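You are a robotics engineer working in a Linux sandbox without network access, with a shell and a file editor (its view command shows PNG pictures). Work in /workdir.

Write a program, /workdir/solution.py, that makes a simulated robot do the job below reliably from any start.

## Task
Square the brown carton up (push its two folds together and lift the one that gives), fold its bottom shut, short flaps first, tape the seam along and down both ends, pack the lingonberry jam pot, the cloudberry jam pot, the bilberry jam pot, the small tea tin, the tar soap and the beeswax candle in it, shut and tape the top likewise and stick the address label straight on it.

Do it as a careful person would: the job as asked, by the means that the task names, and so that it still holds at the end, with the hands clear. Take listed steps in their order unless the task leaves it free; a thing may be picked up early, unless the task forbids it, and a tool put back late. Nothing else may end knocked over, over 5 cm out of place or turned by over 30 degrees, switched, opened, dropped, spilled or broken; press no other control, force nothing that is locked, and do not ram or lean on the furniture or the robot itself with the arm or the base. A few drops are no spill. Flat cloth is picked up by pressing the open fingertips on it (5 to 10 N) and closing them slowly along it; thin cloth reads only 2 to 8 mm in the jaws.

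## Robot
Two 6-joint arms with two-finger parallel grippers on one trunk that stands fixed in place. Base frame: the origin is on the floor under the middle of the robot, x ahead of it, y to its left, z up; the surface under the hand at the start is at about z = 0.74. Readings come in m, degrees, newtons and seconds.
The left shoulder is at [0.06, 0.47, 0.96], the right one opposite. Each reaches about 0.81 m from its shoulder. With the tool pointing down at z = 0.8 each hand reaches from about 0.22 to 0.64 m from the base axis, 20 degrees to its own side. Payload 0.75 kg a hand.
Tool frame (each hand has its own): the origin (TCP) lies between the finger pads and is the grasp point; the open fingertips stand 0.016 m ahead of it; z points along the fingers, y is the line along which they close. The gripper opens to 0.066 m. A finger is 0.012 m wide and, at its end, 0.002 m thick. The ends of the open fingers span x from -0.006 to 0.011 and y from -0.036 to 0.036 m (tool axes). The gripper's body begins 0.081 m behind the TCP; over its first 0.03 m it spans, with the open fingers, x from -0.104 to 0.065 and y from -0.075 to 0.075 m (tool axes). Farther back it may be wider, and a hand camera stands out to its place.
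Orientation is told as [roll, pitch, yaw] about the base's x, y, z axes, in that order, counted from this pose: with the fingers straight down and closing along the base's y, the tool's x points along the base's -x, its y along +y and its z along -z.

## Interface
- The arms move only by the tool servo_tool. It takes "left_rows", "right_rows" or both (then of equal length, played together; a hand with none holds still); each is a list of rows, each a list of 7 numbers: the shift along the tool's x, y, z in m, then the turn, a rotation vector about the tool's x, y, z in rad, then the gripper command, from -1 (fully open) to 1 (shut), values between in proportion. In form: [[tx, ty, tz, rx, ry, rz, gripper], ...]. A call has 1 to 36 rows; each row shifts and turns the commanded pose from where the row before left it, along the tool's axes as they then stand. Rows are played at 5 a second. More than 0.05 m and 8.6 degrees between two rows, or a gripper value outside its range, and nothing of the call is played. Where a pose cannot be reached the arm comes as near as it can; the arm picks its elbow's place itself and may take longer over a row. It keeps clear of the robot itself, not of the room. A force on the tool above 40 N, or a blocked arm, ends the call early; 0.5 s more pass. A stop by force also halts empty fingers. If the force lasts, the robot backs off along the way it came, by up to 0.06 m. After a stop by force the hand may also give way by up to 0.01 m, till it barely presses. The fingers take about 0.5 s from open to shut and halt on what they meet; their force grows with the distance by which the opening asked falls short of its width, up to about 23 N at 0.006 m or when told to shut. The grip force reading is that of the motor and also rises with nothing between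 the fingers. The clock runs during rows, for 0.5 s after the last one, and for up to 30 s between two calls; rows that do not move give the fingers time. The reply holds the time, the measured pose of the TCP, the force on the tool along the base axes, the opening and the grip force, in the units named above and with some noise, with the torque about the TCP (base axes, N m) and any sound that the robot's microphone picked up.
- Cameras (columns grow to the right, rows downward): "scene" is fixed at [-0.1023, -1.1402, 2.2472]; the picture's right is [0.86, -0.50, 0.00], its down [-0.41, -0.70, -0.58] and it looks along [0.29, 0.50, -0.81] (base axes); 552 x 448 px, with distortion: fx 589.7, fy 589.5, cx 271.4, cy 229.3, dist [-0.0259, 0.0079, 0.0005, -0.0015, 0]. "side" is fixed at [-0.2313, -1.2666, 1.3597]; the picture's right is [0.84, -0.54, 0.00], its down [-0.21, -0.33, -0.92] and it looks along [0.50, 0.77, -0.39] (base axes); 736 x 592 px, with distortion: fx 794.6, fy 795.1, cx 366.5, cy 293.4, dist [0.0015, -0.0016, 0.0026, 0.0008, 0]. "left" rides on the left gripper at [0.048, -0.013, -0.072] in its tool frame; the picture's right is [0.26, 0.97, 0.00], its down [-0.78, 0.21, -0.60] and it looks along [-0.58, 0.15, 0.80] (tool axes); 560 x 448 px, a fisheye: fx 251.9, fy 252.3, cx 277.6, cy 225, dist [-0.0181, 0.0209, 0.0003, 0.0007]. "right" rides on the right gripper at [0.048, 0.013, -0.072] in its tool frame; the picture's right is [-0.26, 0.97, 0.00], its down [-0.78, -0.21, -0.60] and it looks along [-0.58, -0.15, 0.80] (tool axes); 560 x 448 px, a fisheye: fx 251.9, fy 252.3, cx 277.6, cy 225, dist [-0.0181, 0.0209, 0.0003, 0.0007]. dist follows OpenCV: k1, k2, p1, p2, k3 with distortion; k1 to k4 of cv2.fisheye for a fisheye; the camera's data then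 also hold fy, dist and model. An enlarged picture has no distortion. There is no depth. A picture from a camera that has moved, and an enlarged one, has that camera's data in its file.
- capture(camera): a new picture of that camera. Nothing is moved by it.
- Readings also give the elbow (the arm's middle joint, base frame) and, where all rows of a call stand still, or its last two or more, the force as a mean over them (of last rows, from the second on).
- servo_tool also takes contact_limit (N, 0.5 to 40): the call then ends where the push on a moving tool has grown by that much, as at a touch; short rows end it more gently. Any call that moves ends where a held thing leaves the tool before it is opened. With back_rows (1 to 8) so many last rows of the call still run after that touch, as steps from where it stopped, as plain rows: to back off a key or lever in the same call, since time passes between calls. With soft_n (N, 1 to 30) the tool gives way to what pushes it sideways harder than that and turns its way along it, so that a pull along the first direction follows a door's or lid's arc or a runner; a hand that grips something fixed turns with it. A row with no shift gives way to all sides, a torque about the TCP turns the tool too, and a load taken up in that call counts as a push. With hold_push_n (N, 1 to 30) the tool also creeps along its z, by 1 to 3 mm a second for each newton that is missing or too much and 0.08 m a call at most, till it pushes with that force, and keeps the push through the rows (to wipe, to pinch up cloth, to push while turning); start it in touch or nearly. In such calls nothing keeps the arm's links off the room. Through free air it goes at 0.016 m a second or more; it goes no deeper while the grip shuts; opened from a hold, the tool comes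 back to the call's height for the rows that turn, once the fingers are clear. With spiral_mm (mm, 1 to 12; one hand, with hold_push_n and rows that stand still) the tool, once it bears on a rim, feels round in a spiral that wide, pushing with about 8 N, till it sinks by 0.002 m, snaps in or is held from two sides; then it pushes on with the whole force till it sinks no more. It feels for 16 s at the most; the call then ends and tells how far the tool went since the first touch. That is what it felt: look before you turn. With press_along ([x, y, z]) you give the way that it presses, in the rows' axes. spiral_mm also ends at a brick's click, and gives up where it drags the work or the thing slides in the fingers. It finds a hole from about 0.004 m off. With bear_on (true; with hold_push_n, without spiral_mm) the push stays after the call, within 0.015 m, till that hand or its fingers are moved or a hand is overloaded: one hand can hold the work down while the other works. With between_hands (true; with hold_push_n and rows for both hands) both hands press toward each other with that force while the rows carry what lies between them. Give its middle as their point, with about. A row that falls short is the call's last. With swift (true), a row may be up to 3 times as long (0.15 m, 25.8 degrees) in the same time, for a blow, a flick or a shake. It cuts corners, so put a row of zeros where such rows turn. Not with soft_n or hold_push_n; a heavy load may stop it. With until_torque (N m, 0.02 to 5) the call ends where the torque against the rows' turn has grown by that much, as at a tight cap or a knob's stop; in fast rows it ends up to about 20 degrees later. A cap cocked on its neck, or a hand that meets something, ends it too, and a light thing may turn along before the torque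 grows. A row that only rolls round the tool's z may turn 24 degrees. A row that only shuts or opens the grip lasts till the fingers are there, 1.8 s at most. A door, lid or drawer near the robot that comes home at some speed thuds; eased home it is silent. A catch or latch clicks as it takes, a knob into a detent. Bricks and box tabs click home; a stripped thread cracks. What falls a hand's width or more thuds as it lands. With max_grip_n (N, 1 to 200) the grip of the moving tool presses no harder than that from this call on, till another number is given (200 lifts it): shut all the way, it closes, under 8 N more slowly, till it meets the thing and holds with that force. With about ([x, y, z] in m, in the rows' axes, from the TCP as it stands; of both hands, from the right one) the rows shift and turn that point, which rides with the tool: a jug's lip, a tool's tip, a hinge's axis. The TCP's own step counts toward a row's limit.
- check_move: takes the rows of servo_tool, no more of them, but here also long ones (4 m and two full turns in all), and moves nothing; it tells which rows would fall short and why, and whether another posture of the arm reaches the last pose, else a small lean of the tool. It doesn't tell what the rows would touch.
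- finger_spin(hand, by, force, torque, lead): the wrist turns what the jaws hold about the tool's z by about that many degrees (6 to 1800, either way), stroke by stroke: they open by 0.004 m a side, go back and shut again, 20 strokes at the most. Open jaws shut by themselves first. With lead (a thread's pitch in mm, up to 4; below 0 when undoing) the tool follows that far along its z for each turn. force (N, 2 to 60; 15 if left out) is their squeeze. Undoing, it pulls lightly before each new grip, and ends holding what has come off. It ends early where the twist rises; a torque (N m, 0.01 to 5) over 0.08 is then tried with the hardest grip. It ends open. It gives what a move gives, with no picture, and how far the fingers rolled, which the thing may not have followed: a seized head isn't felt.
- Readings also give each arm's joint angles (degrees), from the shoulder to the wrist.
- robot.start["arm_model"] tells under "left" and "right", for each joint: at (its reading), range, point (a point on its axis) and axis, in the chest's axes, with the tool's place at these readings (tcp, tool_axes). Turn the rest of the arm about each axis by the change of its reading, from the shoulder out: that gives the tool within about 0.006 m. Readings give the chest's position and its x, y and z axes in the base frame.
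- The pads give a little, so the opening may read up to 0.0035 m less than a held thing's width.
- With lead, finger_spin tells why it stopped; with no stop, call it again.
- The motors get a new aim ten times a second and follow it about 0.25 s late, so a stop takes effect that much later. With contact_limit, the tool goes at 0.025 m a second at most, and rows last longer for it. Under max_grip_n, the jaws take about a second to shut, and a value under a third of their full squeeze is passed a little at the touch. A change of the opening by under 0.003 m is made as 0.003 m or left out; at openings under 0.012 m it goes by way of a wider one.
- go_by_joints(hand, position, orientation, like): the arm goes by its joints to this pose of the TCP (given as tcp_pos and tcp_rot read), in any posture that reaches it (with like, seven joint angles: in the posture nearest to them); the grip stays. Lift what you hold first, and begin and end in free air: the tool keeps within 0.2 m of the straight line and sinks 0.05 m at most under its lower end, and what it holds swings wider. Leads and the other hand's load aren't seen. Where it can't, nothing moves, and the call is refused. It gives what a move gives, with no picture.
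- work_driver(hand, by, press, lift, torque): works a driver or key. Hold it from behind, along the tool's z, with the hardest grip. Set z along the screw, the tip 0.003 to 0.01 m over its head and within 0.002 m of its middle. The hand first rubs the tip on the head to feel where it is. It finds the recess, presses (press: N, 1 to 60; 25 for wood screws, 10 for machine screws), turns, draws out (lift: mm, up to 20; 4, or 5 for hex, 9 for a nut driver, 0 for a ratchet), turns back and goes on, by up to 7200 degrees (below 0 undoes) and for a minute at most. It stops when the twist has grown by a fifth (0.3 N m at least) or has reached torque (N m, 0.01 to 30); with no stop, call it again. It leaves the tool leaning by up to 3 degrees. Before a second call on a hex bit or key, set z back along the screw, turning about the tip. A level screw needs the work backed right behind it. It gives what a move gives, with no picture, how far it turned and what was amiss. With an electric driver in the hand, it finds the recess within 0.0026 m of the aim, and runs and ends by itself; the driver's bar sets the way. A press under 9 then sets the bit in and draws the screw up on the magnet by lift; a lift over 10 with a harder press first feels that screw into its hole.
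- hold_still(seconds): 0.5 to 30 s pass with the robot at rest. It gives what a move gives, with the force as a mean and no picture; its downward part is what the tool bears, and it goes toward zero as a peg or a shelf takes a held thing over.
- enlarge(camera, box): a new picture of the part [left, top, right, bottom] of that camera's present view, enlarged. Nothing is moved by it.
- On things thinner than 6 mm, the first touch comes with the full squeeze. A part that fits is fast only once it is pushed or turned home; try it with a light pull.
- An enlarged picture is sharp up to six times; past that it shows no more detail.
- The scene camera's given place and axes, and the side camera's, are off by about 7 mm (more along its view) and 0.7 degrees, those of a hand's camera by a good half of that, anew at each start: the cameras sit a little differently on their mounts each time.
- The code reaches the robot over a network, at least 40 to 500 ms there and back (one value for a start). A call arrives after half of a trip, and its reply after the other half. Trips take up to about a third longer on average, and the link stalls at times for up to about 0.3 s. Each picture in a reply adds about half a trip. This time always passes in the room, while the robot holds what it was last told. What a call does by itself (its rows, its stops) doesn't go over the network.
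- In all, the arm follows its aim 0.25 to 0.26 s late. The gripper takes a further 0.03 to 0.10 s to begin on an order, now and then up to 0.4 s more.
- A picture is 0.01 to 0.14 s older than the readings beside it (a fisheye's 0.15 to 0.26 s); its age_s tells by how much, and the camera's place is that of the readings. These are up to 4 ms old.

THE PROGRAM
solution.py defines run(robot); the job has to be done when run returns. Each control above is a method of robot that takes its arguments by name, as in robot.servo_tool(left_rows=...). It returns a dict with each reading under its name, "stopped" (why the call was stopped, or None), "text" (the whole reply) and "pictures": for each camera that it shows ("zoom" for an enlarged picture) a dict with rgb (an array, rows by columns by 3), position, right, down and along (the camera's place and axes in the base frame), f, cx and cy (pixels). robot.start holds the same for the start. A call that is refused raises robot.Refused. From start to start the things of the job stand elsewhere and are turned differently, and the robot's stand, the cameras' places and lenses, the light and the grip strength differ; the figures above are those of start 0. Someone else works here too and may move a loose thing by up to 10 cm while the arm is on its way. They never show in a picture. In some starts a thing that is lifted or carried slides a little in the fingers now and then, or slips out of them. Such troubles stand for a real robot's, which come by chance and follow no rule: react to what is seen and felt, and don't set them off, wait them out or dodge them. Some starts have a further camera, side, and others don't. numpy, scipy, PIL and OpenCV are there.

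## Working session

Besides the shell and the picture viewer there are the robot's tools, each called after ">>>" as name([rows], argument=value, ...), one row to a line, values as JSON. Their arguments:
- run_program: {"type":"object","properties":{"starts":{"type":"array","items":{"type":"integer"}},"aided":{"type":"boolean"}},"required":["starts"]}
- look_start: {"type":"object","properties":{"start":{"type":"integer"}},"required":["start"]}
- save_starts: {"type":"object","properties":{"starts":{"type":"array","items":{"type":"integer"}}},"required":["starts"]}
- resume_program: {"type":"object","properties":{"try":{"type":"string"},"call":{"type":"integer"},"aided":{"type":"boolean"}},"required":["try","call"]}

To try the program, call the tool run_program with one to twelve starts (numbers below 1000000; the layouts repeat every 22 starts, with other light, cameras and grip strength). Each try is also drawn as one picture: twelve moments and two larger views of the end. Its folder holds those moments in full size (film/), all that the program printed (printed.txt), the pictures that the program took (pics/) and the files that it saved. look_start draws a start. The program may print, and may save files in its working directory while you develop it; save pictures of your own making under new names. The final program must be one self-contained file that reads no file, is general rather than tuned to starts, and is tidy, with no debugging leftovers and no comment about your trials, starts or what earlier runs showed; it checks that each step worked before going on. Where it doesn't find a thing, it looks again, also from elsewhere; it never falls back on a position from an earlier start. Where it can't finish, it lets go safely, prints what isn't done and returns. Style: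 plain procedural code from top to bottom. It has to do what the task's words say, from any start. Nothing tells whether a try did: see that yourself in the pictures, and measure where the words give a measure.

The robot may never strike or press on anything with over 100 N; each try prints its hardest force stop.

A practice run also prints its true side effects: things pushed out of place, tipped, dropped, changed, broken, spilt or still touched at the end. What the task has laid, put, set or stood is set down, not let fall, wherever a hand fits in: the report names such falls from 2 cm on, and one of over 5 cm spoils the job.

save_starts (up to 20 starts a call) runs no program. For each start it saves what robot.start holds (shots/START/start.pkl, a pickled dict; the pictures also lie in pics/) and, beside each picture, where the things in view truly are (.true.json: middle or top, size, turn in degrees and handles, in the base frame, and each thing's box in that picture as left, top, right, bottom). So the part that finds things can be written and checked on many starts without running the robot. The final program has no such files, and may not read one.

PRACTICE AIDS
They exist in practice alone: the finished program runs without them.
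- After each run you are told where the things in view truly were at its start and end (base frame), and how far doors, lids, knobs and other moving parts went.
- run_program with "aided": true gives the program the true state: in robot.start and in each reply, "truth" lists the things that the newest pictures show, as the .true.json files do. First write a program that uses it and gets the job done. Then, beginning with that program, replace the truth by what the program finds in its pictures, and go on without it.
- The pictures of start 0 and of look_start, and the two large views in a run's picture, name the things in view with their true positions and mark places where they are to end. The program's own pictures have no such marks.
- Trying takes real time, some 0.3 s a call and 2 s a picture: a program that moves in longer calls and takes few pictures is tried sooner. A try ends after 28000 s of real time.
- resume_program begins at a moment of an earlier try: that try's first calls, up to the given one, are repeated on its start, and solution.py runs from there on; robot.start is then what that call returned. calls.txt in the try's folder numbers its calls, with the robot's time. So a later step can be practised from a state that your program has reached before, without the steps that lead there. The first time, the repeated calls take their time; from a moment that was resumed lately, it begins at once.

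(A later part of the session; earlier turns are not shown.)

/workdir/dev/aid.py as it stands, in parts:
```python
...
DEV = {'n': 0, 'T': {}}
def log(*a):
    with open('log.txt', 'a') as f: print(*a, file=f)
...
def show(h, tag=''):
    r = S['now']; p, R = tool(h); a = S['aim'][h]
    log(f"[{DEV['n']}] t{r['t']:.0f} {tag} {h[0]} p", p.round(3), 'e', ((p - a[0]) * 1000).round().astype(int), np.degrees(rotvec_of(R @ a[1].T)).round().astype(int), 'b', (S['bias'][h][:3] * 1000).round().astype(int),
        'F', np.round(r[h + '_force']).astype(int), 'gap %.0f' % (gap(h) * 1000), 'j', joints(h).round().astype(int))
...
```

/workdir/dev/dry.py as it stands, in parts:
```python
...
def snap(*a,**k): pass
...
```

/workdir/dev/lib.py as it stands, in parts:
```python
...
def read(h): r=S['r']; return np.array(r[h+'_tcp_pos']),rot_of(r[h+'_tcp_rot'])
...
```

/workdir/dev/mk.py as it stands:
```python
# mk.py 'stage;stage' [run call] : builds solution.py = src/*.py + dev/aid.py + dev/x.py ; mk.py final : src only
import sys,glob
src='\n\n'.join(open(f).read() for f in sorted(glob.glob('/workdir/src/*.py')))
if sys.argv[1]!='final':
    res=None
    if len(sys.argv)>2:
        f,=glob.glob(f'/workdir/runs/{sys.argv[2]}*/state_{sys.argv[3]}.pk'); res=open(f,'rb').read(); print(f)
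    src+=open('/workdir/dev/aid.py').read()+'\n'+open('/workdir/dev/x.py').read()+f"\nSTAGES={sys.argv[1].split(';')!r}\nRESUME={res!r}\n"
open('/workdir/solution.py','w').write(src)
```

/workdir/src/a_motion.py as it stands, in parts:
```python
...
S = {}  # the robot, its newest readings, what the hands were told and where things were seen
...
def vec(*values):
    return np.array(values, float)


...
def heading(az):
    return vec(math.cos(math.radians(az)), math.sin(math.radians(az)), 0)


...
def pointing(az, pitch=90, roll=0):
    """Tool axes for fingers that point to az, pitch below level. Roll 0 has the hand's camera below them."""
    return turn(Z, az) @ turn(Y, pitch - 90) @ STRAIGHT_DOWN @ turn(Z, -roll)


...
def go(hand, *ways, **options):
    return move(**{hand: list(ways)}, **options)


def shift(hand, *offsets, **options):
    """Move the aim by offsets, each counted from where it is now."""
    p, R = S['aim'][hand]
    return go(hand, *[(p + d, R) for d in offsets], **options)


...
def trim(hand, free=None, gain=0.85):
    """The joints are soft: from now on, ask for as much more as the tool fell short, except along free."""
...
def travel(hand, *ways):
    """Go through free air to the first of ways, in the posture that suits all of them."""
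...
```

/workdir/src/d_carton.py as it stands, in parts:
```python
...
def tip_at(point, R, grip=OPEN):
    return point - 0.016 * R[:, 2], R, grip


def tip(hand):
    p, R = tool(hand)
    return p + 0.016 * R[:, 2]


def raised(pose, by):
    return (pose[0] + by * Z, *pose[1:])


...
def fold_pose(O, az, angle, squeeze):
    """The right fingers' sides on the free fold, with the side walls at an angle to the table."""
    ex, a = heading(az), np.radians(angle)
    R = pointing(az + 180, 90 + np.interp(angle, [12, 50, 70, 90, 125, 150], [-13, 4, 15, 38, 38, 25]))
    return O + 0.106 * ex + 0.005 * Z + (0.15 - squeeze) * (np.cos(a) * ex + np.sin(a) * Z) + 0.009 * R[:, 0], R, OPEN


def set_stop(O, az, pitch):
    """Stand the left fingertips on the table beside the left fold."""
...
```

```bash
cd /workdir && grep -v " T " runs/071_start13/log.txt | cut -c1-170 | sed -n '4,110p'
```

```text
[21] t27 pick_up:351 r p [0.375 0.05  0.872] e [-3  0 -6] [-1  0  0] b [0 0 0] F [1 2 4] gap 66 j [61 50 47 -8 71 33]
   cloudberry jam pot [0.388, 0.056, 0.771] -103.0 tilt 0 True
[23] t30 pick_up:358 r p [0.38  0.052 0.823] e [-4 -1 -6] [-1  0  0] b [0 0 0] F [0 0 3] gap 66 j [61 54 49 -8 65 34]
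[24] t31 pick_up:360 r p [0.386 0.053 0.784] e [-2 -3 -6] [-1  1  0] b [3 1 5] F [ -8 -14   3] gap 66 j [60 59 48 -8 61 33]
[25] t33 pick_up:361 r p [0.387 0.053 0.784] e [-1 -3 -6] [-1  0  0] b [3 1 5] F [-4 -6  4] gap 47 j [60 59 48 -8 61 34]
[26] t40 shift_good:390 r p [ 0.631 -0.371  0.808] e [ 1 -1 -1] [0 1 0] b [3 1 5] F [3 0 3] gap 47 j [ 9 46 69  2 51 -7]
[27] t42 shift_good:392 r p [ 0.629 -0.371  0.789] e [-1 -1 -1] [0 0 0] b [3 2 6] F [1 0 2] gap 47 j [ 9 47 70  2 48 -7]
[28] t43 shift_good:394 r p [ 0.629 -0.371  0.788] e [-1 -1 -1] [0 0 0] b [3 2 6] F [2 0 3] gap 66 j [ 9 47 71  2 47 -7]
[29] t45 back_off:372 r p [ 0.616 -0.374  0.858] e [ -3   0 -20] [0 2 0] b [3 2 6] F [ 2  2 -6] gap 66 j [ 9 39 70  2 57 -7]
   cloudberry jam pot [0.63, -0.368, 0.771] -117.0 tilt 0 True
[31] t47 back_off:374 r p [ 0.609 -0.375  0.936] e [  1   1 -21] [0 2 0] b [3 2 6] F [ 2  0 -6] gap 66 j [ 9 34 65  2 68 -6]
[33] t51 pick_up:351 r p [0.312 0.044 0.87 ] e [ 0  0 -4] [-1  0  0] b [0 0 0] F [1 2 4] gap 66 j [ 63  40  68   4  59 -13]
   beeswax candle [0.315, 0.055, 0.769] 166.0 tilt 0 True
[35] t54 pick_up:358 r p [0.314 0.048 0.819] e [ 1 -2 -5] [-1  0  0] b [0 0 0] F [1 2 3] gap 66 j [ 63  45  69   4  53 -14]
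[36] t55 pick_up:360 r p [0.312 0.05  0.78 ] e [-3 -5 -4] [-1  0  0] b [0 2 4] F [ -5 -11   4] gap 66 j [ 63  49  69   4  49 -14]
[37] t58 pick_up:361 r p [0.313 0.052 0.78 ] e [-2 -4 -4] [-1  0  0] b [0 2 4] F [ -5 -10   4] gap 41 j [ 63  49  69   4  49 -15]
[38] t65 shift_good:390 r p [ 0.28  -0.693  0.806] e [-5  7  1] [1 1 0] b [0 2 4] F [-4  5  2] gap 41 j [ -52   20  119   12   55 -149]
[39] t67 shift_good:392 r p [ 0.283 -0.7    0.784] e [-2  0  0] [0 0 0] b [ 4 -4  3] F [-5  4  3] gap 41 j [ -52   23  118   12   52 -150]
[40] t69 shift_good:394 r p [ 0.285 -0.7    0.784] e [0 0 0] [0 0 0] b [ 4 -4  3] F [-1  1  2] gap 66 j [ -52   24  118   12   51 -151]
[41] t70 back_off:372 r p [ 0.284 -0.711  0.867] e [-1  1 -7] [1 0 1] b [ 4 -4  3] F [ 1  0 -7] gap 66 j [ -53   14  112   10   67 -148]
   beeswax candle [0.279, -0.692, 0.769] -179.0 tilt 0 True
[43] t73 back_off:374 r p [ 0.285 -0.722  0.945] e [ 0  0 -8] [1 0 1] b [ 4 -4  3] F [ 0 -1 -6] gap 66 j [ -54    8  103    9   82 -146]
[45] t78 pick_up:351 r p [0.456 0.028 0.859] e [ -5  -5 -10] [-1  1  0] b [0 0 0] F [ -7 -10   4] gap 66 j [ 60  46  67 -46  44  73]
   bilberry jam pot [0.495, 0.042, 0.771] -72.0 tilt 0 True
[47] t80 pick_up:358 r p [0.476 0.033 0.813] e [ -4  -5 -10] [-1  1  0] b [0 0 0] F [ -8 -11   5] gap 66 j [ 59  54  62 -48  41  74]
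[48] t82 pick_up:360 r p [0.494 0.041 0.783] e [-1 -1 -3] [0 0 0] b [4 4 9] F [ -8 -12   4] gap 66 j [ 58  61  55 -49  40  75]
[49] t84 pick_up:361 r p [0.496 0.042 0.784] e [ 2  0 -2] [0 0 0] b [4 4 9] F [-4 -5  3] gap 47 j [ 58  61  54 -49  40  75]
[50] t91 shift_good:390 r p [ 0.63  -0.455  0.815] e [0 5 9] [ 1 -1  0] b [4 4 9] F [-7  0  9] gap 44 j [  -8   38   95   75   28 -101]
[51] t93 shift_good:392 r p [ 0.641 -0.446  0.809] e [11 14 23] [ 1 -3  1] b [3 0 1] F [-1  3 18] gap 44 j [  -6   40   94   81   27 -107]
[52] t95 shift_good:394 r p [ 0.63  -0.461  0.784] e [ 0 -1 -2] [0 0 0] b [3 0 1] F [1 0 2] gap 66 j [  -8   42   94   80   26 -107]
[53] t96 back_off:372 r p [ 0.599 -0.478  0.852] e [ -1  -1 -18] [0 1 0] b [3 0 1] F [10 -2 -7] gap 66 j [-11  30 101  66  30 -94]
   bilberry jam pot [0.645, -0.435, 0.764] -61.0 tilt 90 True
[55] t99 back_off:374 r p [ 0.576 -0.491  0.928] e [  2   1 -15] [0 1 0] b [3 0 1] F [10 -2 -4] gap 66 j [-13  18 103  54  37 -81]
[57] t103 pick_up:351 r p [ 0.472 -0.053  0.871] e [-2  2 -3] [0 1 0] b [0 0 0] F [0 2 4] gap 66 j [ 53  41  69 -29  55  66]
   lingonberry jam pot [0.498, -0.055, 0.771] 158.0 tilt 0 True
[59] t105 pick_up:358 r p [ 0.484 -0.057  0.821] e [-3 -2 -5] [-1  1  0] b [0 0 0] F [-1 -1  3] gap 66 j [ 52  46  70 -31  50  69]
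[60] t107 pick_up:360 r p [ 0.495 -0.057  0.785] e [-3 -2 -3] [0 0 0] b [3 2 5] F [-6 -7  4] gap 66 j [ 51  51  68 -32  46  70]
[61] t109 pick_up:361 r p [ 0.496 -0.057  0.785] e [-2 -2 -3] [0 0 0] b [3 2 5] F [ -8 -11   3] gap 47 j [ 51  51  68 -32  47  70]
[62] t116 shift_good:390 r p [ 0.629 -0.519  0.806] e [-1  1 -2] [1 0 0] b [3 2 5] F [ 2 -1  3] gap 47 j [-12  42  82  33  38 -65]
[63] t117 shift_good:392 r p [ 0.631 -0.52   0.794] e [1 0 6] [0 0 0] b [3 1 6] F [0 0 7] gap 47 j [-12  43  82  34  37 -66]
[64] t119 shift_good:394 r p [ 0.63 -0.52  0.79] e [0 0 3] [0 0 0] b [3 1 6] F [2 0 4] gap 66 j [-12  43  82  35  36 -67]
[65] t121 back_off:372 r p [ 0.612 -0.53   0.862] e [  2   2 -13] [1 1 0] b [3 1 6] F [10 -2 -5] gap 66 j [-13  34  84  30  44 -62]
   lingonberry jam pot [0.632, -0.516, 0.771] -173.0 tilt 0 True
[67] t123 back_off:374 r p [ 0.591 -0.54   0.935] e [ -1   2 -17] [1 2 0] b [3 1 6] F [ 2  0 -6] gap 66 j [-15  25  84  26  54 -58]
[69] t128 pick_up:351 r p [ 0.389 -0.226  0.851] e [-1 -1 -2] [0 0 0] b [0 0 0] F [1 1 5] gap 66 j [ 36  21 104   0  56 126]
   tar soap [0.39, -0.226, 0.753] 114.0 tilt 0 True
[71] t130 pick_up:358 r p [ 0.389 -0.226  0.801] e [-1  0 -2] [0 0 0] b [0 0 0] F [0 1 4] gap 66 j [ 36  26 105   0  48 126]
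[72] t132 pick_up:360 r p [ 0.39  -0.226  0.763] e [0 0 0] [0 0 0] b [1 0 1] F [1 2 4] gap 66 j [ 36  32 106   0  43 126]
[73] t134 pick_up:361 r p [ 0.391 -0.226  0.763] e [ 1 -1  0] [0 0 0] b [1 0 1] F [0 0 6] gap 47 j [ 36  32 106   0  43 126]
[74] t140 shift_good:390 r p [ 0.371 -0.697  0.779] e [-4  3 -4] [1 1 0] b [1 0 1] F [-6  5  2] gap 46 j [-36  27 111   0  43  54]
[75] t142 shift_good:392 r p [ 0.375 -0.699  0.763] e [0 1 0] [0 0 0] b [ 5 -3  5] F [-4  3  3] gap 46 j [-36  29 111   1  40  53]
[76] t143 shift_good:394 r p [ 0.376 -0.7    0.763] e [0 0 0] [0 0 0] b [ 5 -3  5] F [-2  1  4] gap 66 j [-36  29 111   0  39  54]
[77] t145 back_off:372 r p [ 0.374 -0.698  0.843] e [ -1   2 -10] [1 1 0] b [ 5 -3  5] F [ 1  0 -7] gap 66 j [-36  19 108   0  54  54]
   tar soap [0.376, -0.698, 0.753] 105.0 tilt 0 True
[79] t147 back_off:374 r p [ 0.376 -0.7    0.923] e [  1   0 -10] [1 1 0] b [ 5 -3  5] F [ 0 -1 -6] gap 66 j [-36  12 102   0  68  54]
[81] t151 pick_up:351 r p [ 0.544 -0.23   0.883] e [-2  1 -3] [0 1 0] b [0 0 0] F [2 1 4] gap 66 j [ 26  43  58   0  80 116]
   small tea tin [0.558, -0.287, 0.772] -168.0 tilt 87 True
[83] t154 lift_off:531 r p [ 0.544 -0.231  0.97 ] e [ -2   0 -16] [-1  2  0] b [0 0 0] F [-8 -4 -5] gap 66 j [ 26  43  42   0  97 116]
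[85] t157 pick_up:351 r p [ 0.557 -0.288  0.882] e [-1 -1 -4] [0 1 0] b [0 0 0] F [2 1 4] gap 66 j [ 20  40  63   0  77 140]
   small tea tin [0.558, -0.287, 0.772] -168.0 tilt 87 True
[87] t159 pick_up:358 r p [ 0.555 -0.289  0.83 ] e [-3 -2 -6] [0 1 0] b [0 0 0] F [3 1 4] gap 66 j [ 20  43  68   0  70 140]
[88] t161 pick_up:360 r p [ 0.558 -0.288  0.797] e [ 0 -1  1] [0 0 0] b [2 1 5] F [-1  0  4] gap 66 j [ 20  47  68   0  65 140]
[89] t163 pick_up:361 r p [ 0.559 -0.287  0.796] e [1 0 0] [0 0 0] b [2 1 5] F [-2 -1  6] gap 43 j [ 20  47  68   0  65 140]
[90] t165 pick_up:364 r p [ 0.558 -0.287  0.796] e [0 0 0] [0 0 0] b [2 1 5] F [2 0 3] gap 66 j [ 20  47  68   0  65 140]
[91] t167 lift_off:531 r p [ 0.555 -0.289  0.877] e [ -3  -2 -19] [-1  2 -1] b [2 1 5] F [ 1  1 -6] gap 66 j [ 20  41  62   0  79 140]
[93] t170 pick_up:351 r p [ 0.558 -0.287  0.883] e [ 0  0 -3] [0 1 0] b [0 0 0] F [2 1 4] gap 66 j [ 20  40  63   0  78 140]
   small tea tin [0.56, -0.287, 0.772] 155.0 tilt 87 True
[95] t172 pick_up:358 r p [ 0.557 -0.287  0.832] e [-3  0 -4] [0 1 0] b [0 0 0] F [2 2 4] gap 66 j [ 20  44  67   0  70 140]
[96] t174 pick_up:360 r p [ 0.56  -0.286  0.796] e [0 1 0] [0 0 0] b [2 0 3] F [2 0 3] gap 66 j [ 20  47  68   0  65 140]
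[97] t176 pick_up:361 r p [ 0.56  -0.286  0.795] e [ 0  1 -1] [0 0 0] b [2 0 3] F [-6 -2  5] gap 44 j [ 20  47  68   0  65 140]
[98] !! ['stopped in row 4 (right hand): the held thing left the tool; the commanded pose is now the measured one']
[98] t178 shift_good:390 r p [ 0.556 -0.288  0.856] e [0 0 0] [0 0 0] b [0 0 0] F [7 2 2] gap 0 j [ 20  43  64   0  76 140]
[99] t180 shift_good:394 r p [ 0.556 -0.289  0.856] e [0 0 0] [0 0 0] b [0 0 0] F [-3 -2 -2] gap 66 j [ 20  43  64   0  76 140]
[100] t182 back_off:372 r p [ 0.555 -0.29   0.933] e [ -3  -2 -13] [-1  2  0] b [0 0 0] F [ 3  1 -5] gap 66 j [ 20  41  52   0  91 140]
   small tea tin [0.553, -0.29, 0.772] 155.0 tilt 86 True
   LOW EASE -0 right back_off:374
[102] t184 back_off:374 r p [ 0.558 -0.288  1.028] e [-1 -1  2] [0 0 0] b [0 0 0] F [-17  -6  -6] gap 66 j [ 20  45  26   0 111 140]
[104] t188 pick_up:351 r p [ 0.552 -0.29   0.882] e [-1  0 -4] [0 1 0] b [0 0 0] F [2 1 4] gap 66 j [ 20  39  65   0  77 140]
   small tea tin [0.553, -0.29, 0.772] 155.0 tilt 86 True
[106] t190 pick_up:358 r p [ 0.551 -0.29   0.832] e [-2  0 -4] [0 1 0] b [0 0 0] F [2 0 3] gap 66 j [ 20  42  69   0  69 140]
[107] t192 pick_up:360 r p [ 0.551 -0.29   0.795] e [-2  0 -1] [0 0 0] b [2 0 4] F [2 1 3] gap 66 j [ 20  45  71   0  63 140]
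[108] t194 pick_up:361 r p [ 0.552 -0.291  0.794] e [-1 -1 -2] [0 0 0] b [2 0 4] F [-9 -4  3] gap 45 j [ 20  45  71   0  64 140]
[109] !! ['stopped in row 4 (right hand): the held thing left the tool; the commanded pose is now the measured one']
[109] t196 shift_good:390 r p [ 0.549 -0.292  0.851] e [0 0 0] [0 0 0] b [0 0 0] F [8 2 2] gap 0 j [ 20  41  67   0  74 140]
[110] t198 shift_good:394 r p [ 0.549 -0.292  0.851] e [0 0 0] [0 0 0] b [0 0 0] F [-1 -1 -1] gap 66 j [ 20  41  67   0  74 140]
[111] t200 back_off:372 r p [ 0.548 -0.293  0.928] e [ -2  -1 -13] [-1  2  0] b [0 0 0] F [ 1  0 -6] gap 66 j [ 20  39  57   0  88 140]
   small tea tin [0.547, -0.293, 0.772] 155.0 tilt 86 True
[113] t202 back_off:374 r p [ 0.551 -0.292  1.023] e [-1 -1  2] [0 0 0] b [0 0 0] F [-17  -6  -8] gap 66 j [ 20  40  37   0 105 140]
[115] t205 pick_up:351 r p [ 0.545 -0.294  0.882] e [-2 -1 -4] [0 0 0] b [0 0 0] F [2 1 4] gap 66 j [ 20  37  69   0  75 140]
   small tea tin [0.547, -0.293, 0.772] 155.0 tilt 86 True
[117] t207 pick_up:358 r p [ 0.545 -0.294  0.832] e [-2 -1 -5] [0 1 0] b [0 0 0] F [2 1 3] gap 66 j [ 20  41  72   0  68 140]
[118] t209 pick_up:360 r p [ 0.547 -0.293  0.795] e [ 0  0 -1] [0 0 0] b [1 1 4] F [0 0 3] gap 66 j [ 20  44  73   0  62 140]
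[119] t211 pick_up:361 r p [ 0.546 -0.293  0.794] e [-1  0 -2] [0 0 0] b [1 1 4] F [-5 -2  4] gap 45 j [ 20  44  73   0  62 140]
[120] !! ['stopped in row 4 (right hand): the held thing left the tool; the commanded pose is now the measured one']
[120] t213 shift_good:390 r p [ 0.543 -0.295  0.852] e [0 0 0] [0 0 0] b [0 0 0] F [8 3 0] gap 0 j [ 20  40  70   0  73 140]
[121] t215 shift_good:394 r p [ 0.543 -0.295  0.852] e [0 0 0] [0 0 0] b [0 0 0] F [1 0 0] gap 66 j [ 20  40  70   0  73 140]
[122] t217 back_off:372 r p [ 0.544 -0.296  0.93 ] e [ -1  -1 -12] [-1  1  0] b [0 0 0] F [ 0  0 -6] gap 66 j [ 20  37  59   0  87 140]
   small tea tin [0.539, -0.296, 0.772] 154.0 tilt 86 True
[124] t219 back_off:374 r p [ 0.544 -0.296  1.024] e [-2 -1  2] [0 0 0] b [0 0 0] F [-17  -5  -7] gap 66 j [ 20  37  42   0 103 140]
[126] t222 pick_up:351 r p [ 0.539 -0.296  0.883] e [ 0  0 -3] [0 1 0] b [0 0 0] F [2 0 4] gap 66 j [ 20  36  70   0  74 140]
   small tea tin [0.539, -0.296, 0.772] 154.0 tilt 86 True
[128] t224 pick_up:358 r p [ 0.539 -0.296  0.833] e [ 0 -1 -3] [0 1 0] b [0 0 0] F [2 1 4] gap 66 j [ 20  40  74   0  67 140]
[129] t226 pick_up:360 r p [ 0.538 -0.297  0.794] e [-1 -1 -2] [0 0 0] b [0 0 3] F [0 0 4] gap 66 j [ 20  43  76   0  61 140]
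[130] t228 pick_up:361 r p [ 0.538 -0.297  0.794] e [-1 -1 -2] [0 0 0] b [0 0 3] F [-5 -2  4] gap 45 j [ 20  43  76   0  61 140]
[131] !! ['stopped in row 4 (right hand): the held thing left the tool; the commanded pose is now the measured one']
[131] t230 shift_good:390 r p [ 0.535 -0.298  0.851] e [0 0 0] [0 0 0] b [0 0 0] F [7 3 1] gap 0 j [ 20  38  74   0  70 140]
[132] t232 shift_good:394 r p [ 0.535 -0.298  0.851] e [0 0 0] [0 0 0] b [0 0 0] F [1 0 0] gap 66 j [ 20  38  74   0  70 140]
```

```bash
cd /workdir && cat dev/e_overfold.py; grep -n "def \|pop" runs/018_start11/solution.py | tail -30; ls runs/071_start1/ runs/071_start1/film | head -70 | tr '\n' ' '
```

```text
def run(robot):
    begin(robot)
    O,ex,ey=carton(); az=np.degrees(np.arctan2(ex[1],ex[0]))
    def ang(pic=True):
        snap(O+0.07*Z,0.45,['side']); print(S['r']['t'],{k:t['now'] for k,t in S['T'].items() if 'now' in t and 'wall' in k},S['T']['brown carton'].get('centre'),S['T']['brown carton']['yaw'],S['T']['brown carton'].get('tilt'))
    B=O+0.105*ex+0.002*Z
    def vb(th,pre=0.,off=0*Z):
        t=np.radians(th); r=np.cos(t)*ex+np.sin(t)*Z
        C=B+(0.15-pre)*r+0.003*Z+0.001*ex
        R=down(az+180,-np.interp(th,[30,70,90,125,150],[0,15,38,38,25]),az+180)
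        return C+0.009*R[:,0]+off,R,-1.
    for a in (35,90,120,150): print(ik('right',*vb(a)[:2]))
    move(right=[vb(32,0,0.04*ex+0.05*Z),vb(32,0,0.02*ex)],v=0.1)
    move(right=[vb(a,0.003) for a in range(35,86,5)],v=0.06); show('left'); ang()
    move(right=[vb(90,0.010),vb(94,0.016)],v=0.06); show('left'); ang()
    go('left',S['left'][0]-0.15*ex+0.06*Z,v=0.1); ang()
    move(right=[vb(a,0.014) for a in range(95,121,5)],v=0.06); ang()
    move(right=[vb(a,0.010) for a in range(125,151,5)],v=0.06,hold=10); ang()
    move(right=[vb(a,0.002) for a in range(145,80,-10)]+[vb(85,0,0.02*Z+0.02*ex),vb(70,0,0.03*Z+0.05*ex)],v=0.06); ang()
9:def vec(*a): return np.array(a,float)
10:def unit(v): v=np.asarray(v,float); return v/np.linalg.norm(v)
11:def turn(axis,deg): return Rot.from_rotvec(unit(axis)*np.radians(deg)).as_matrix()
12:def rot_of(rpy): return Rot.from_euler('xyz',rpy,degrees=True).as_matrix()@R0
13:def rpy_of(R): return Rot.from_matrix(R@R0).as_euler('xyz',degrees=True)
14:def rotvec(R): return Rot.from_matrix(R).as_rotvec()
15:def frame(z,y):
17:def call(name,**kw):
27:def dump():
29:def read(h): r=S['r']; return np.array(r[h+'_tcp_pos']),rot_of(r[h+'_tcp_rot'])
30:def begin(robot):
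39:def grip_for(gap): return float(np.clip(1-2*gap/0.066,-1,1))
40:def move(left=None,right=None,v=0.15,w=35,hold=1,quiet=False,**opt):
79:def show(h):
82:def snap(P,size=0.35,cams=('side','scene')):
88:def angles():
91:def look_from(h,C,P,up):
97:def shoulder(h): return vec(0.06,0.47 if h=='left' else -0.47,0.96)
98:def ik(h,p,R):
107:def go(h,p=None,R=None,g=None,**kw): return move(**{h:(p,R,g)},**kw)
108:def fix(h,p,n=1):
111:def down(yaw=0,tilt=0,toward=0):
113:def pickplace(h,a,b,R,z=0.785,gap=0.066):
119:def carton():
122:def run(robot):
125:    def ang(pic=True):
128:    def vb(th,pre=0.,off=0*Z):
runs/071_start1/: calls.txt film film.png log.txt p002_survey_left.json p002_survey_left.png p004_survey_left.json p004_survey_left.png p006_survey_left.json p006_survey_left.png p008_survey_right.json p008_survey_right.png p010_survey_right.json p010_survey_right.png p012_survey_right.json p012_survey_right.png p014_survey_right.json p014_survey_right.png p016_survey_right.json p016_survey_right.png p019_survey_scene.json p019_survey_scene.png p022_clear_work_area_right.json p022_clear_work_area_right.png p031_clear_work_area_right.json p031_clear_work_area_right.png p035_clear_work_area_right.json p035_clear_work_area_right.png p043_clear_work_area_right.json p043_clear_work_area_right.png p047_clear_work_area_right.json p047_clear_work_area_right.png p055_clear_work_area_right.json p055_clear_work_area_right.png p059_clear_work_area_right.json p059_clear_work_area_right.png p067_clear_work_area_right.json p067_clear_work_area_right.png p071_clear_work_area_right.json p071_clear_work_area_right.png p079_clear_work_area_right.json p079_clear_work_area_right.png p083_clear_work_area_right.json p083_clear_work_area_right.png p091_clear_work_area_right.json p091_clear_work_area_right.png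 p095_clear_work_area_right.json p095_clear_work_area_right.png p103_clear_work_area_right.json p103_clear_work_area_right.png p106_place_carton_right.json p106_place_carton_right.png p107_place_carton_scene.json p107_place_carton_scene.png p108_place_carton_side.json p108_place_carton_side.png p116_place_carton_right.json p116_place_carton_right.png p117_place_carton_scene.json p117_place_carton_scene.png p118_place_carton_side.json p118_place_carton_side.png p132_sq_side.json p132_sq_side.png p140_sq_right.json p140_sq_right.png p141_sq_scene.json p141_sq_scene.png p142_sq_side.json 
```

View /workdir/runs/071_start1/film.png

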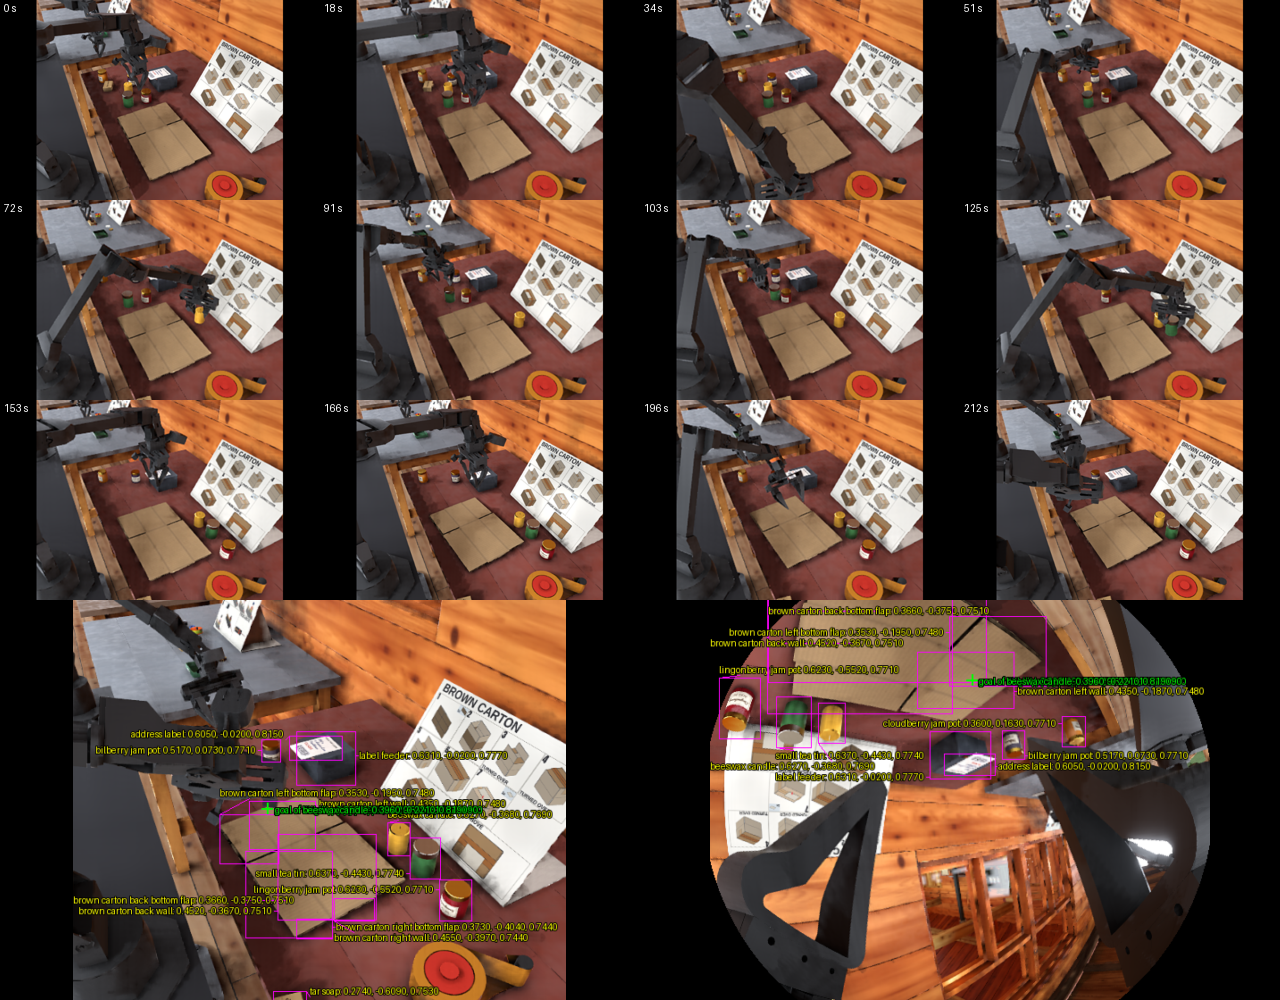

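```bash
cd /workdir && for r in 007 008 009; do echo "--- $r"; sed -n '/^def run/,$p' runs/${r}_start11/solution.py | cut -c1-210; grep -v "^ *$" runs/${r}_start11/printed.txt | cut -c1-190 | tail -22; done
```

```text
--- 007
def run(robot):
    begin(robot)
    for h in HANDS: print(ik(h,*read(h)),S['r'][h+'_joint angles'])
    O,ex,ey=carton(); T=dict(S['T'])
    pickplace('left',T['beeswax candle']['centre'],(0.33,0.30),down(-47,10,-47))
    pickplace('left',T['cloudberry jam pot']['centre'],(0.42,0.37),down(0,0))
    A=O-0.107*ex; C=O+0.257*ex
    az=np.degrees(np.arctan2(ex[1],ex[0]))
    RL=down(az,35,az); RR=down(az+180,15,az+180)
    tip=lambda P,R: P-0.016*R[:,2]
    pl=tip(A-0.02*ex+0.006*Z,RL); pr=tip(C+0.025*ex+0.003*Z,RR)
    print(ik('left',pl,RL),ik('right',pr,RR))
    move(left=[(pl+0.12*Z,RL,-1.),(pl+0.025*Z,)],right=[(pr+0.12*Z,RR,-1.),(pr+0.025*Z,)])
    for k in range(6):
        move(left=(pl+(0.015-0.005*k)*Z,),right=(pr+(0.015-0.005*k)*Z,),hold=2)
    snap(O+0.08*ex,0.45)
    angles()
[3] l p [0.452 0.042 0.785] e [ 2 -3  7] [-0.2 -0.3  0.1] F [ 2 -3  4] gap 0.066 j [48 51 63  0 56  1]
[4] l p [0.45  0.044 0.782] e [ 0 -1  4] [0.1 0.1 0.1] F [-3  3  3] gap 0.0415 j [48 51 64  0 56  1]
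[6] l p [0.33  0.299 0.787] e [ 3 -5  5] [-0.7 -0.5 -0. ] F [ 3 -1  4] gap 0.0415 j [ 30  13 135   9  22 -24]
[11] l p [0.361 0.078 0.786] e [ 3 -3  6] [-0.4 -0.5 -0. ] F [ 1 -2  4] gap 0.066 j [53 41 82  0 56 53]
[12] l p [0.36  0.077 0.784] e [ 2 -3  5] [-0.4 -0.5 -0.1] F [-1  1  3] gap 0.0477 j [53 41 82  0 56 53]
[14] l p [0.421 0.37  0.787] e [ 2 -4  4] [-0.7 -0.4 -0.1] F [3 0 3] gap 0.0477 j [ 15  23 115   1  41  14]
(np.float64(0.552), array([-39,  59,  60, -40,  48,  81])) (np.float64(0.368), array([   1,   28,  116,   26,   36, -104]))
[17] l p [0.48  0.01  0.791] e [ 3 -1  6] [ 0.1 -0.3  0.1] F [ 2 -2  4] gap 0.0657 j [ 39  55  60  38  51 -78]
[17] r p [ 0.436 -0.407  0.788] e [3 3 4] [ 0.8 -0.4  0. ] F [1 0 4] gap 0.066 j [   2   24  116   25   40 -102]
[18] l p [0.479 0.01  0.779] e [2 0 5] [ 0.2 -0.3  0.1] F [1 0 3] gap 0.0657 j [ 39  57  60  39  50 -79]
[18] r p [ 0.436 -0.407  0.777] e [3 3 3] [ 0.8 -0.5  0.1] F [ 2 -1  4] gap 0.066 j [   2   26  116   26   39 -103]
[19] l p [0.479 0.01  0.774] e [ 2 -1  5] [-0.  -0.3  0. ] F [0 0 3] gap 0.0657 j [ 39  57  60  39  49 -80]
[19] r p [ 0.435 -0.406  0.772] e [2 3 4] [ 0.8 -0.4  0. ] F [ 2 -1  4] gap 0.066 j [   2   26  116   26   38 -103]
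[20] l p [0.478 0.01  0.768] e [1 0 4] [ 0.1 -0.2  0. ] F [-3  3  4] gap 0.0657 j [ 39  58  60  39  49 -80]
[20] r p [ 0.436 -0.407  0.767] e [2 3 4] [ 0.8 -0.4  0. ] F [1 0 4] gap 0.066 j [   2   27  116   26   37 -104]
[21] l p [0.479 0.01  0.767] e [1 0 8] [-0.2 -0.1  0.1] F [-12  12  12] gap 0.0648 j [ 39  58  60  40  49 -80]
[21] r p [ 0.435 -0.406  0.762] e [2 3 3] [ 0.9 -0.3  0. ] F [ 0 -1  4] gap 0.066 j [   2   28  116   27   37 -104]
[22] l p [0.48  0.01  0.767] e [ 3 -1 13] [-0.6 -0.3  0.2] F [-14  13  16] gap 0.0654 j [ 39  58  60  40  49 -81]
[22] r p [ 0.435 -0.406  0.758] e [2 3 5] [ 0.9 -0.4 -0.1] F [-1 -2  8] gap 0.0657 j [   2   28  116   27   36 -105]
[23] l p [0.482 0.009 0.767] e [ 5 -1 18] [-0.8 -0.2  0.5] F [-16  16  20] gap 0.0657 j [ 38  58  59  40  49 -81]
[23] r p [ 0.436 -0.406  0.757] e [3 3 9] [ 0.9 -0.7 -0.2] F [-7 -3 19] gap 0.0645 j [   1   29  116   28   36 -105]
    {'right wall': 2.0, 'left wall': 2.0, 'right bottom flap': -0.0, 'back wall': 178.0, 'right top flap': -0.0, 'left bottom flap': 0.0, 'left top flap': 0.0} {'brown carton': ([0.463, -0.1
--- 008
def run(robot):
    begin(robot)
    O,ex,ey=carton()
    pl=S['left'][0].copy(); pl[2]=0.765; pr=S['right'][0].copy(); pr[2]=0.757
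    move(left=(pl,),right=(pr,))
    pl=pl+0.012*ex
    for k in range(5):
        pr=pr-0.008*ex
        move(left=(pl,),right=(pr,),v=0.04)
    snap(O+0.08*ex,0.35); angles()
    for a in (8,16,30):
        q=pr+0.15*(np.cos(np.radians(a))-1)*ex+0.15*np.sin(np.radians(a))*Z
        move(left=(pl,),right=(q,),v=0.04)
    snap(O+0.08*ex,0.35); angles()
[26] l p [0.482 0.009 0.767] e [ 5 -1  2] [-0.5 -0.3  0.5] F [-1  1  5] gap 0.0654 j [ 39  58  59  40  49 -80]
[26] r p [ 0.435 -0.406  0.758] e [2 3 1] [ 0.9 -0.5 -0. ] F [-1 -1  6] gap 0.0654 j [   2   28  116   28   36 -105]
[27] l p [0.483 0.005 0.767] e [7 6 2] [ 0.1 -0.2  1. ] F [-13  12   6] gap 0.0657 j [ 39  59  57  38  49 -78]
[27] r p [ 0.435 -0.405  0.758] e [ 1 -4  1] [ 0.8 -0.1 -1.1] F [ 0 -4  5] gap 0.066 j [   2   28  116   27   36 -104]
[28] l p [0.483 0.004 0.767] e [7 5 2] [ 0.1 -0.3  1. ] F [-12  12   6] gap 0.0657 j [ 39  59  57  38  50 -78]
[28] r p [ 0.436 -0.404  0.759] e [  1 -11   2] [ 0.7  0.2 -2.5] F [-4 -6  6] gap 0.0657 j [   2   28  116   27   36 -102]
[29] l p [0.483 0.003 0.768] e [7 5 2] [ 0.1 -0.3  0.9] F [-12  11   6] gap 0.0657 j [ 39  59  57  38  50 -78]
[29] r p [ 0.433 -0.384  0.759] e [-2  2  2] [0.7 0.1 0.2] F [-7 -2  4] gap 0.066 j [   5   28  116   27   36 -101]
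[30] l p [0.483 0.003 0.768] e [7 5 2] [ 0.1 -0.3  0.9] F [-10   9   6] gap 0.0657 j [ 39  59  57  38  50 -78]
[30] r p [ 0.434 -0.376  0.759] e [-3  2  2] [0.7 0.2 0.1] F [-6 -2  3] gap 0.066 j [   6   29  116   27   36 -100]
[31] l p [0.483 0.003 0.768] e [7 5 2] [ 0.1 -0.3  0.9] F [-9 10  5] gap 0.0657 j [ 39  59  57  38  50 -78]
[31] r p [ 0.436 -0.372  0.759] e [-2 -3  2] [ 0.7  0.2 -0.2] F [-8 -3  4] gap 0.066 j [  7  29 115  27  36 -99]
    {'right wall': 2.0, 'left wall': 2.0, 'back wall': 178.0, 'right bottom flap': -0.0, 'right top flap': -0.0, 'left bottom flap': 0.0, 'left top flap': 0.0} {'brown carton': ([0.466, -0.1
[34] l p [0.483 0.003 0.768] e [7 5 2] [ 0.1 -0.3  0.9] F [-8  9  5] gap 0.0657 j [ 39  59  57  38  50 -78]
[34] r p [ 0.433 -0.371  0.771] e [-4 -3 -7] [ 0.4  1.2 -0.9] F [ 1 -2 -8] gap 0.066 j [  7  27 115  25  38 -96]
[35] l p [0.484 0.004 0.768] e [8 5 2] [ 0.1 -0.3  1. ] F [-8  9  6] gap 0.0657 j [ 39  59  56  38  50 -78]
[35] r p [ 0.434 -0.369  0.789] e [-4 -5 -9] [ 0.4  1.4 -0.9] F [ 0 -2 -7] gap 0.066 j [  7  24 115  23  41 -93]
[36] l p [0.488 0.007 0.767] e [12  9  2] [ 0.1 -0.3  1.5] F [-7 10  5] gap 0.0657 j [ 39  59  56  38  50 -78]
[36] r p [ 0.437 -0.36   0.823] e [ -2 -11  -9] [ 0.   1.3 -1.1] F [-1 -5 -7] gap 0.066 j [  9  20 113  21  46 -88]
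    {'left wall': 2.0, 'right wall': 2.0, 'back wall': 178.0, 'left bottom flap': 0.0, 'right bottom flap': -0.0, 'left top flap': 0.0, 'right top flap': -0.0} {'brown carton': ([0.47, -0.10
--- 009
def run(robot):
    begin(robot)
    ex=turn(Z,-97)@X
    pl=S['left'][0].copy(); pr=S['right'][0].copy()
    for k in range(6):
        pr=pr-0.006*ex; pl=pl+0.003*ex
        move(left=(pl,),right=(pr,),v=0.04,hold=2)
        snap(vec(0.46,-0.2,0.76),0.35,['side']); angles()
[39] l p [0.491 0.008 0.767] e [16 13  2] [ 0.3 -0.3  1.7] F [-12  15   7] gap 0.0657 j [ 38  60  56  38  50 -77]
[39] r p [ 0.438 -0.358  0.825] e [ -2 -14  -7] [-0.1  1.1 -0.9] F [-1 -7 -5] gap 0.066 j [  9  20 112  20  46 -88]
    {'left wall': 2.0, 'right wall': 2.0, 'back wall': 178.0, 'left top flap': 0.0, 'right bottom flap': -0.0, 'left bottom flap': 0.0, 'right top flap': -0.0} {'brown carton': ([0.471, -0.1
[41] l p [0.495 0.01  0.768] e [20 17  3] [ 0.4 -0.5  1.9] F [-11  16   8] gap 0.0657 j [ 38  60  55  37  50 -77]
[41] r p [ 0.44  -0.356  0.826] e [  0 -18  -6] [-0.3  0.8 -0.8] F [-3 -9 -3] gap 0.066 j [ 10  20 112  20  46 -87]
    {'left wall': 2.0, 'right wall': 2.0, 'left top flap': 0.0, 'back wall': 178.0, 'right bottom flap': -0.0, 'right top flap': -0.0, 'left bottom flap': 0.0} {'brown carton': ([0.471, -0.1
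[43] l p [0.498 0.011 0.768] e [24 21  3] [ 0.5 -0.8  2. ] F [-13  19   8] gap 0.0654 j [ 38  60  54  37  50 -76]
[43] r p [ 0.443 -0.354  0.828] e [  2 -22  -4] [-0.5  0.3 -0.6] F [ -6 -12  -1] gap 0.066 j [ 10  20 111  20  46 -87]
    {'left wall': 2.0, 'right wall': 2.0, 'left top flap': 0.0, 'back wall': 178.0, 'right bottom flap': -0.0, 'right top flap': -0.0, 'left bottom flap': 0.0} {'brown carton': ([0.473, -0.1
[45] l p [0.502 0.012 0.768] e [28 25  3] [ 0.6 -1.2  2. ] F [-12  20   9] gap 0.0654 j [ 38  61  53  36  51 -76]
[45] r p [ 0.445 -0.352  0.829] e [  3 -26  -3] [-0.6 -0.  -0.6] F [ -7 -13   2] gap 0.066 j [ 10  20 111  19  46 -86]
    {'left wall': 2.0, 'right wall': 2.0, 'left top flap': 0.0, 'back wall': 178.0, 'right bottom flap': -0.0, 'right top flap': -0.0, 'left bottom flap': 0.0} {'brown carton': ([0.475, -0.0
[47] l p [0.504 0.012 0.768] e [30 28  3] [ 0.7 -1.5  2. ] F [-13  21   9] gap 0.0654 j [ 38  61  53  36  51 -76]
[47] r p [ 0.449 -0.352  0.832] e [  6 -32   0] [-0.7 -0.4 -1.3] F [ -9 -16   3] gap 0.066 j [ 10  20 110  19  46 -85]
    {'left wall': 2.0, 'right wall': 2.0, 'left top flap': 0.0, 'back wall': 178.0, 'right top flap': -0.0, 'right bottom flap': -0.0, 'left bottom flap': 0.0} {'brown carton': ([0.475, -0.0
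[49] l p [0.508 0.012 0.768] e [34 32  3] [ 0.7 -1.3  2.7] F [-12  22  10] gap 0.0657 j [ 37  62  52  36  51 -75]
[49] r p [ 0.448 -0.34   0.831] e [  4 -26  -1] [-0.6 -0.1 -1.2] F [ -9 -17   5] gap 0.066 j [ 12  21 110  19  46 -84]
    {'left wall': 30.2, 'right wall': 30.2, 'left top flap': 0.0, 'back wall': 149.8, 'right bottom flap': 0.0, 'right top flap': -0.0, 'left bottom flap': -0.0} {'brown carton': ([0.476, -0
```

```bash
cd /workdir
cat > dev/exp.py <<'E'
def pop_try(pitch=77,rise=12,z=0.005,lp=55):
    O, az = S['carton']
    ex, R = heading(az), pointing(az + 180, pitch)
    start = tip_at(O + 0.277 * ex, R)
    set_stop(O, az, lp)
    stop = tip('left') * vec(1, 1, 0)
    travel('right', raised(start, 0.1), start, fold_pose(O, az, 90, 0), fold_pose(O, az, 135, 0))
    go('right', raised(start, 0.025)); trim('right')
    go('right', raised(start, -0.004), speed=0.05)
    stop[2] = tip('right')[2]
    def toward(length, rise):
        return tip_at(stop + length * (np.cos(np.radians(rise)) * ex + np.sin(np.radians(rise)) * Z), R)
    go('right', raised(toward(0.399, 0), 0.006), raised(toward(0.34, 0), z), speed=0.05)
    go('right', toward(0.335, rise/2), toward(0.33, rise), speed=0.05)
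    d=-(np.cos(np.radians(rise)) * ex + np.sin(np.radians(rise)) * Z)
    for N in (14,18,22,26,30):
        shift('right',0*Z,hold_push_n=N,press_along=(R.T@d).tolist(),rest=10); show('left')
        snap(O+0.25*ex+0.04*Z,0.15); log(S['now']['text'][-200:] if 0 else '', 'dist %.1f'%(1000*np.linalg.norm(tip('right') - tip('left'))))
        if DEV['T']['right wall']['now']>10: break
E
python3 - <<'E'
s=open('/workdir/dev/mk.py').read()
s=s.replace("open('/workdir/dev/x.py').read()+","open('/workdir/dev/x.py').read()+open('/workdir/dev/exp.py').read()+")
open('/workdir/dev/mk.py','w').write(s)
E
python3 dev/mk.py 'pop_try()' 071_start1/ 118 2>&1; python3 dev/mk.py 'pop_try()' '071_start[1]' 118; ls runs/071_start1*/state*
```

```text
Traceback (most recent call last):
  File "/workdir/dev/mk.py", line 7, in <module>
    f,=glob.glob(f'/workdir/runs/{sys.argv[2]}*/state_{sys.argv[3]}.pk'); res=open(f,'rb').read(); print(f)
    ^^
ValueError: not enough values to unpack (expected 1, got 0)
/workdir/runs/071_start1/state_118.pk
runs/071_start1/state_104.pk
runs/071_start1/state_118.pk
runs/071_start1/state_142.pk
runs/071_start1/state_19.pk
runs/071_start11/state_19.pk
runs/071_start11/state_43.pk
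runs/071_start13/state_19.pk
```

>>> resume_program(try="071_start1", call=118, aided=true)

```text
start 1: the program ran to its end; ended at 195 s after 18 calls; force stops 0; side effects: parcel left is still touched; picture: runs/072_start1/film.png
truly, at the start (base frame, m): brown carton middle [0.45, -0.275, 0.742], turned -90.0 degrees; lingonberry jam pot middle [0.496, -0.118, 0.771], turned -61.0 degrees; brown carton inside top [0.408, -0.275, 0.818], turned -90.0 degrees; cloudberry jam pot middle [0.36, 0.163, 0.771], turned -85.0 degrees; bilberry jam pot middle [0.488, 0.052, 0.771], turned -6.0 degrees; small tea tin middle [0.408, -0.104, 0.774], turned 112.0 degrees; tar soap middle [0.363, 0.079, 0.753], turned 65.0 degrees; beeswax candle middle [0.442, -0.015, 0.769], turned 81.0 degrees; address label middle [0.605, -0.02, 0.815], turned -90.0 degrees; brown carton front bottom flap middle [0.364, -0.275, 0.742], turned to 0.0 degrees (shut 90.0, open 0.0); brown carton left bottom flap middle [0.367, -0.245, 0.748], turned to 0.0 degrees (shut 90.0, open 0.0); brown carton back bottom flap middle [0.363, -0.425, 0.751], turned to 0.0 degrees (shut 90.0, open 0.0); brown carton left wall middle [0.45, -0.245, 0.748], turned to 2.0 degrees (shut 90.0, open 0.0); brown carton back wall middle [0.45, -0.425, 0.751], turned to 178.0 degrees (shut 90.0, open 0.0); brown carton right bottom flap middle [0.367, -0.455, 0.744], turned to -0.0 degrees (shut 90.0, open 0.0); brown carton right wall middle [0.45, -0.455, 0.744], turned to 2.0 degrees (shut 90.0, open 0.0)
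truly, at the end (base frame, m): brown carton middle [0.439, -0.213, 0.742], turned -84.0 degrees; lingonberry jam pot middle [0.623, -0.552, 0.771], turned -91.0 degrees; brown carton inside top [0.397, -0.217, 0.819], turned -84.0 degrees; cloudberry jam pot middle [0.36, 0.163, 0.771], turned -85.0 degrees; bilberry jam pot middle [0.517, 0.073, 0.771], turned -15.0 degrees; small tea tin middle [0.637, -0.443, 0.774], turned 146.0 degrees; tar soap middle [0.274, -0.609, 0.753], turned 78.0 degrees; beeswax candle middle [0.627, -0.368, 0.769], turned 68.0 degrees; address label middle [0.605, -0.02, 0.815], turned -90.0 degrees; brown carton right wall middle [0.456, -0.392, 0.744], turned to 2.0 degrees (shut 90.0, open 0.0); brown carton back wall middle [0.453, -0.362, 0.751], turned to 178.0 degrees (shut 90.0, open 0.0); brown carton left wall middle [0.436, -0.183, 0.748], turned to 2.0 degrees (shut 90.0, open 0.0); brown carton right bottom flap middle [0.374, -0.4, 0.744], turned to -0.0 degrees (shut 90.0, open 0.0); brown carton back bottom flap middle [0.368, -0.37, 0.751], turned to 0.2 degrees (shut 90.0, open 0.0); brown carton right top flap middle [0.538, -0.384, 0.744], turned to -0.1 degrees (shut 90.0, open 0.0); brown carton back top flap middle [0.539, -0.354, 0.751], turned to 0.2 degrees (shut 90.0, open 0.0)
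truly, parts that move: brown carton front bottom flap turns from 90 (shut) to 0 (open) degrees: 0 at the start, 0 to 0 on the way, 0 at the end; brown carton left bottom flap turns from 90 (shut) to 0 (open) degrees: 0 at the start, 0 to 0.1 on the way, 0.1 at the end; brown carton back bottom flap turns from 90 (shut) to 0 (open) degrees: 0 at the start, 0 to 0.2 on the way, 0.2 at the end; brown carton left wall turns from 90 (shut) to 0 (open) degrees: 2 at the start, 1.8 to 2 on the way, 2 at the end; brown carton back wall turns from 90 (shut) to 0 (open) degrees: 178 at the start, 178 to 178.2 on the way, 178 at the end; brown carton right bottom flap turns from 90 (shut) to 0 (open) degrees: -0 at the start, -0 to -0 on the way, -0 at the end; brown carton right wall turns from 90 (shut) to 0 (open) degrees: 2 at the start, 1.8 to 2 on the way, 2 at the end; brown carton right top flap turns from 90 (shut) to 0 (open) degrees: -0 at the start, -0.1 to -0 on the way, -0.1 at the end
```

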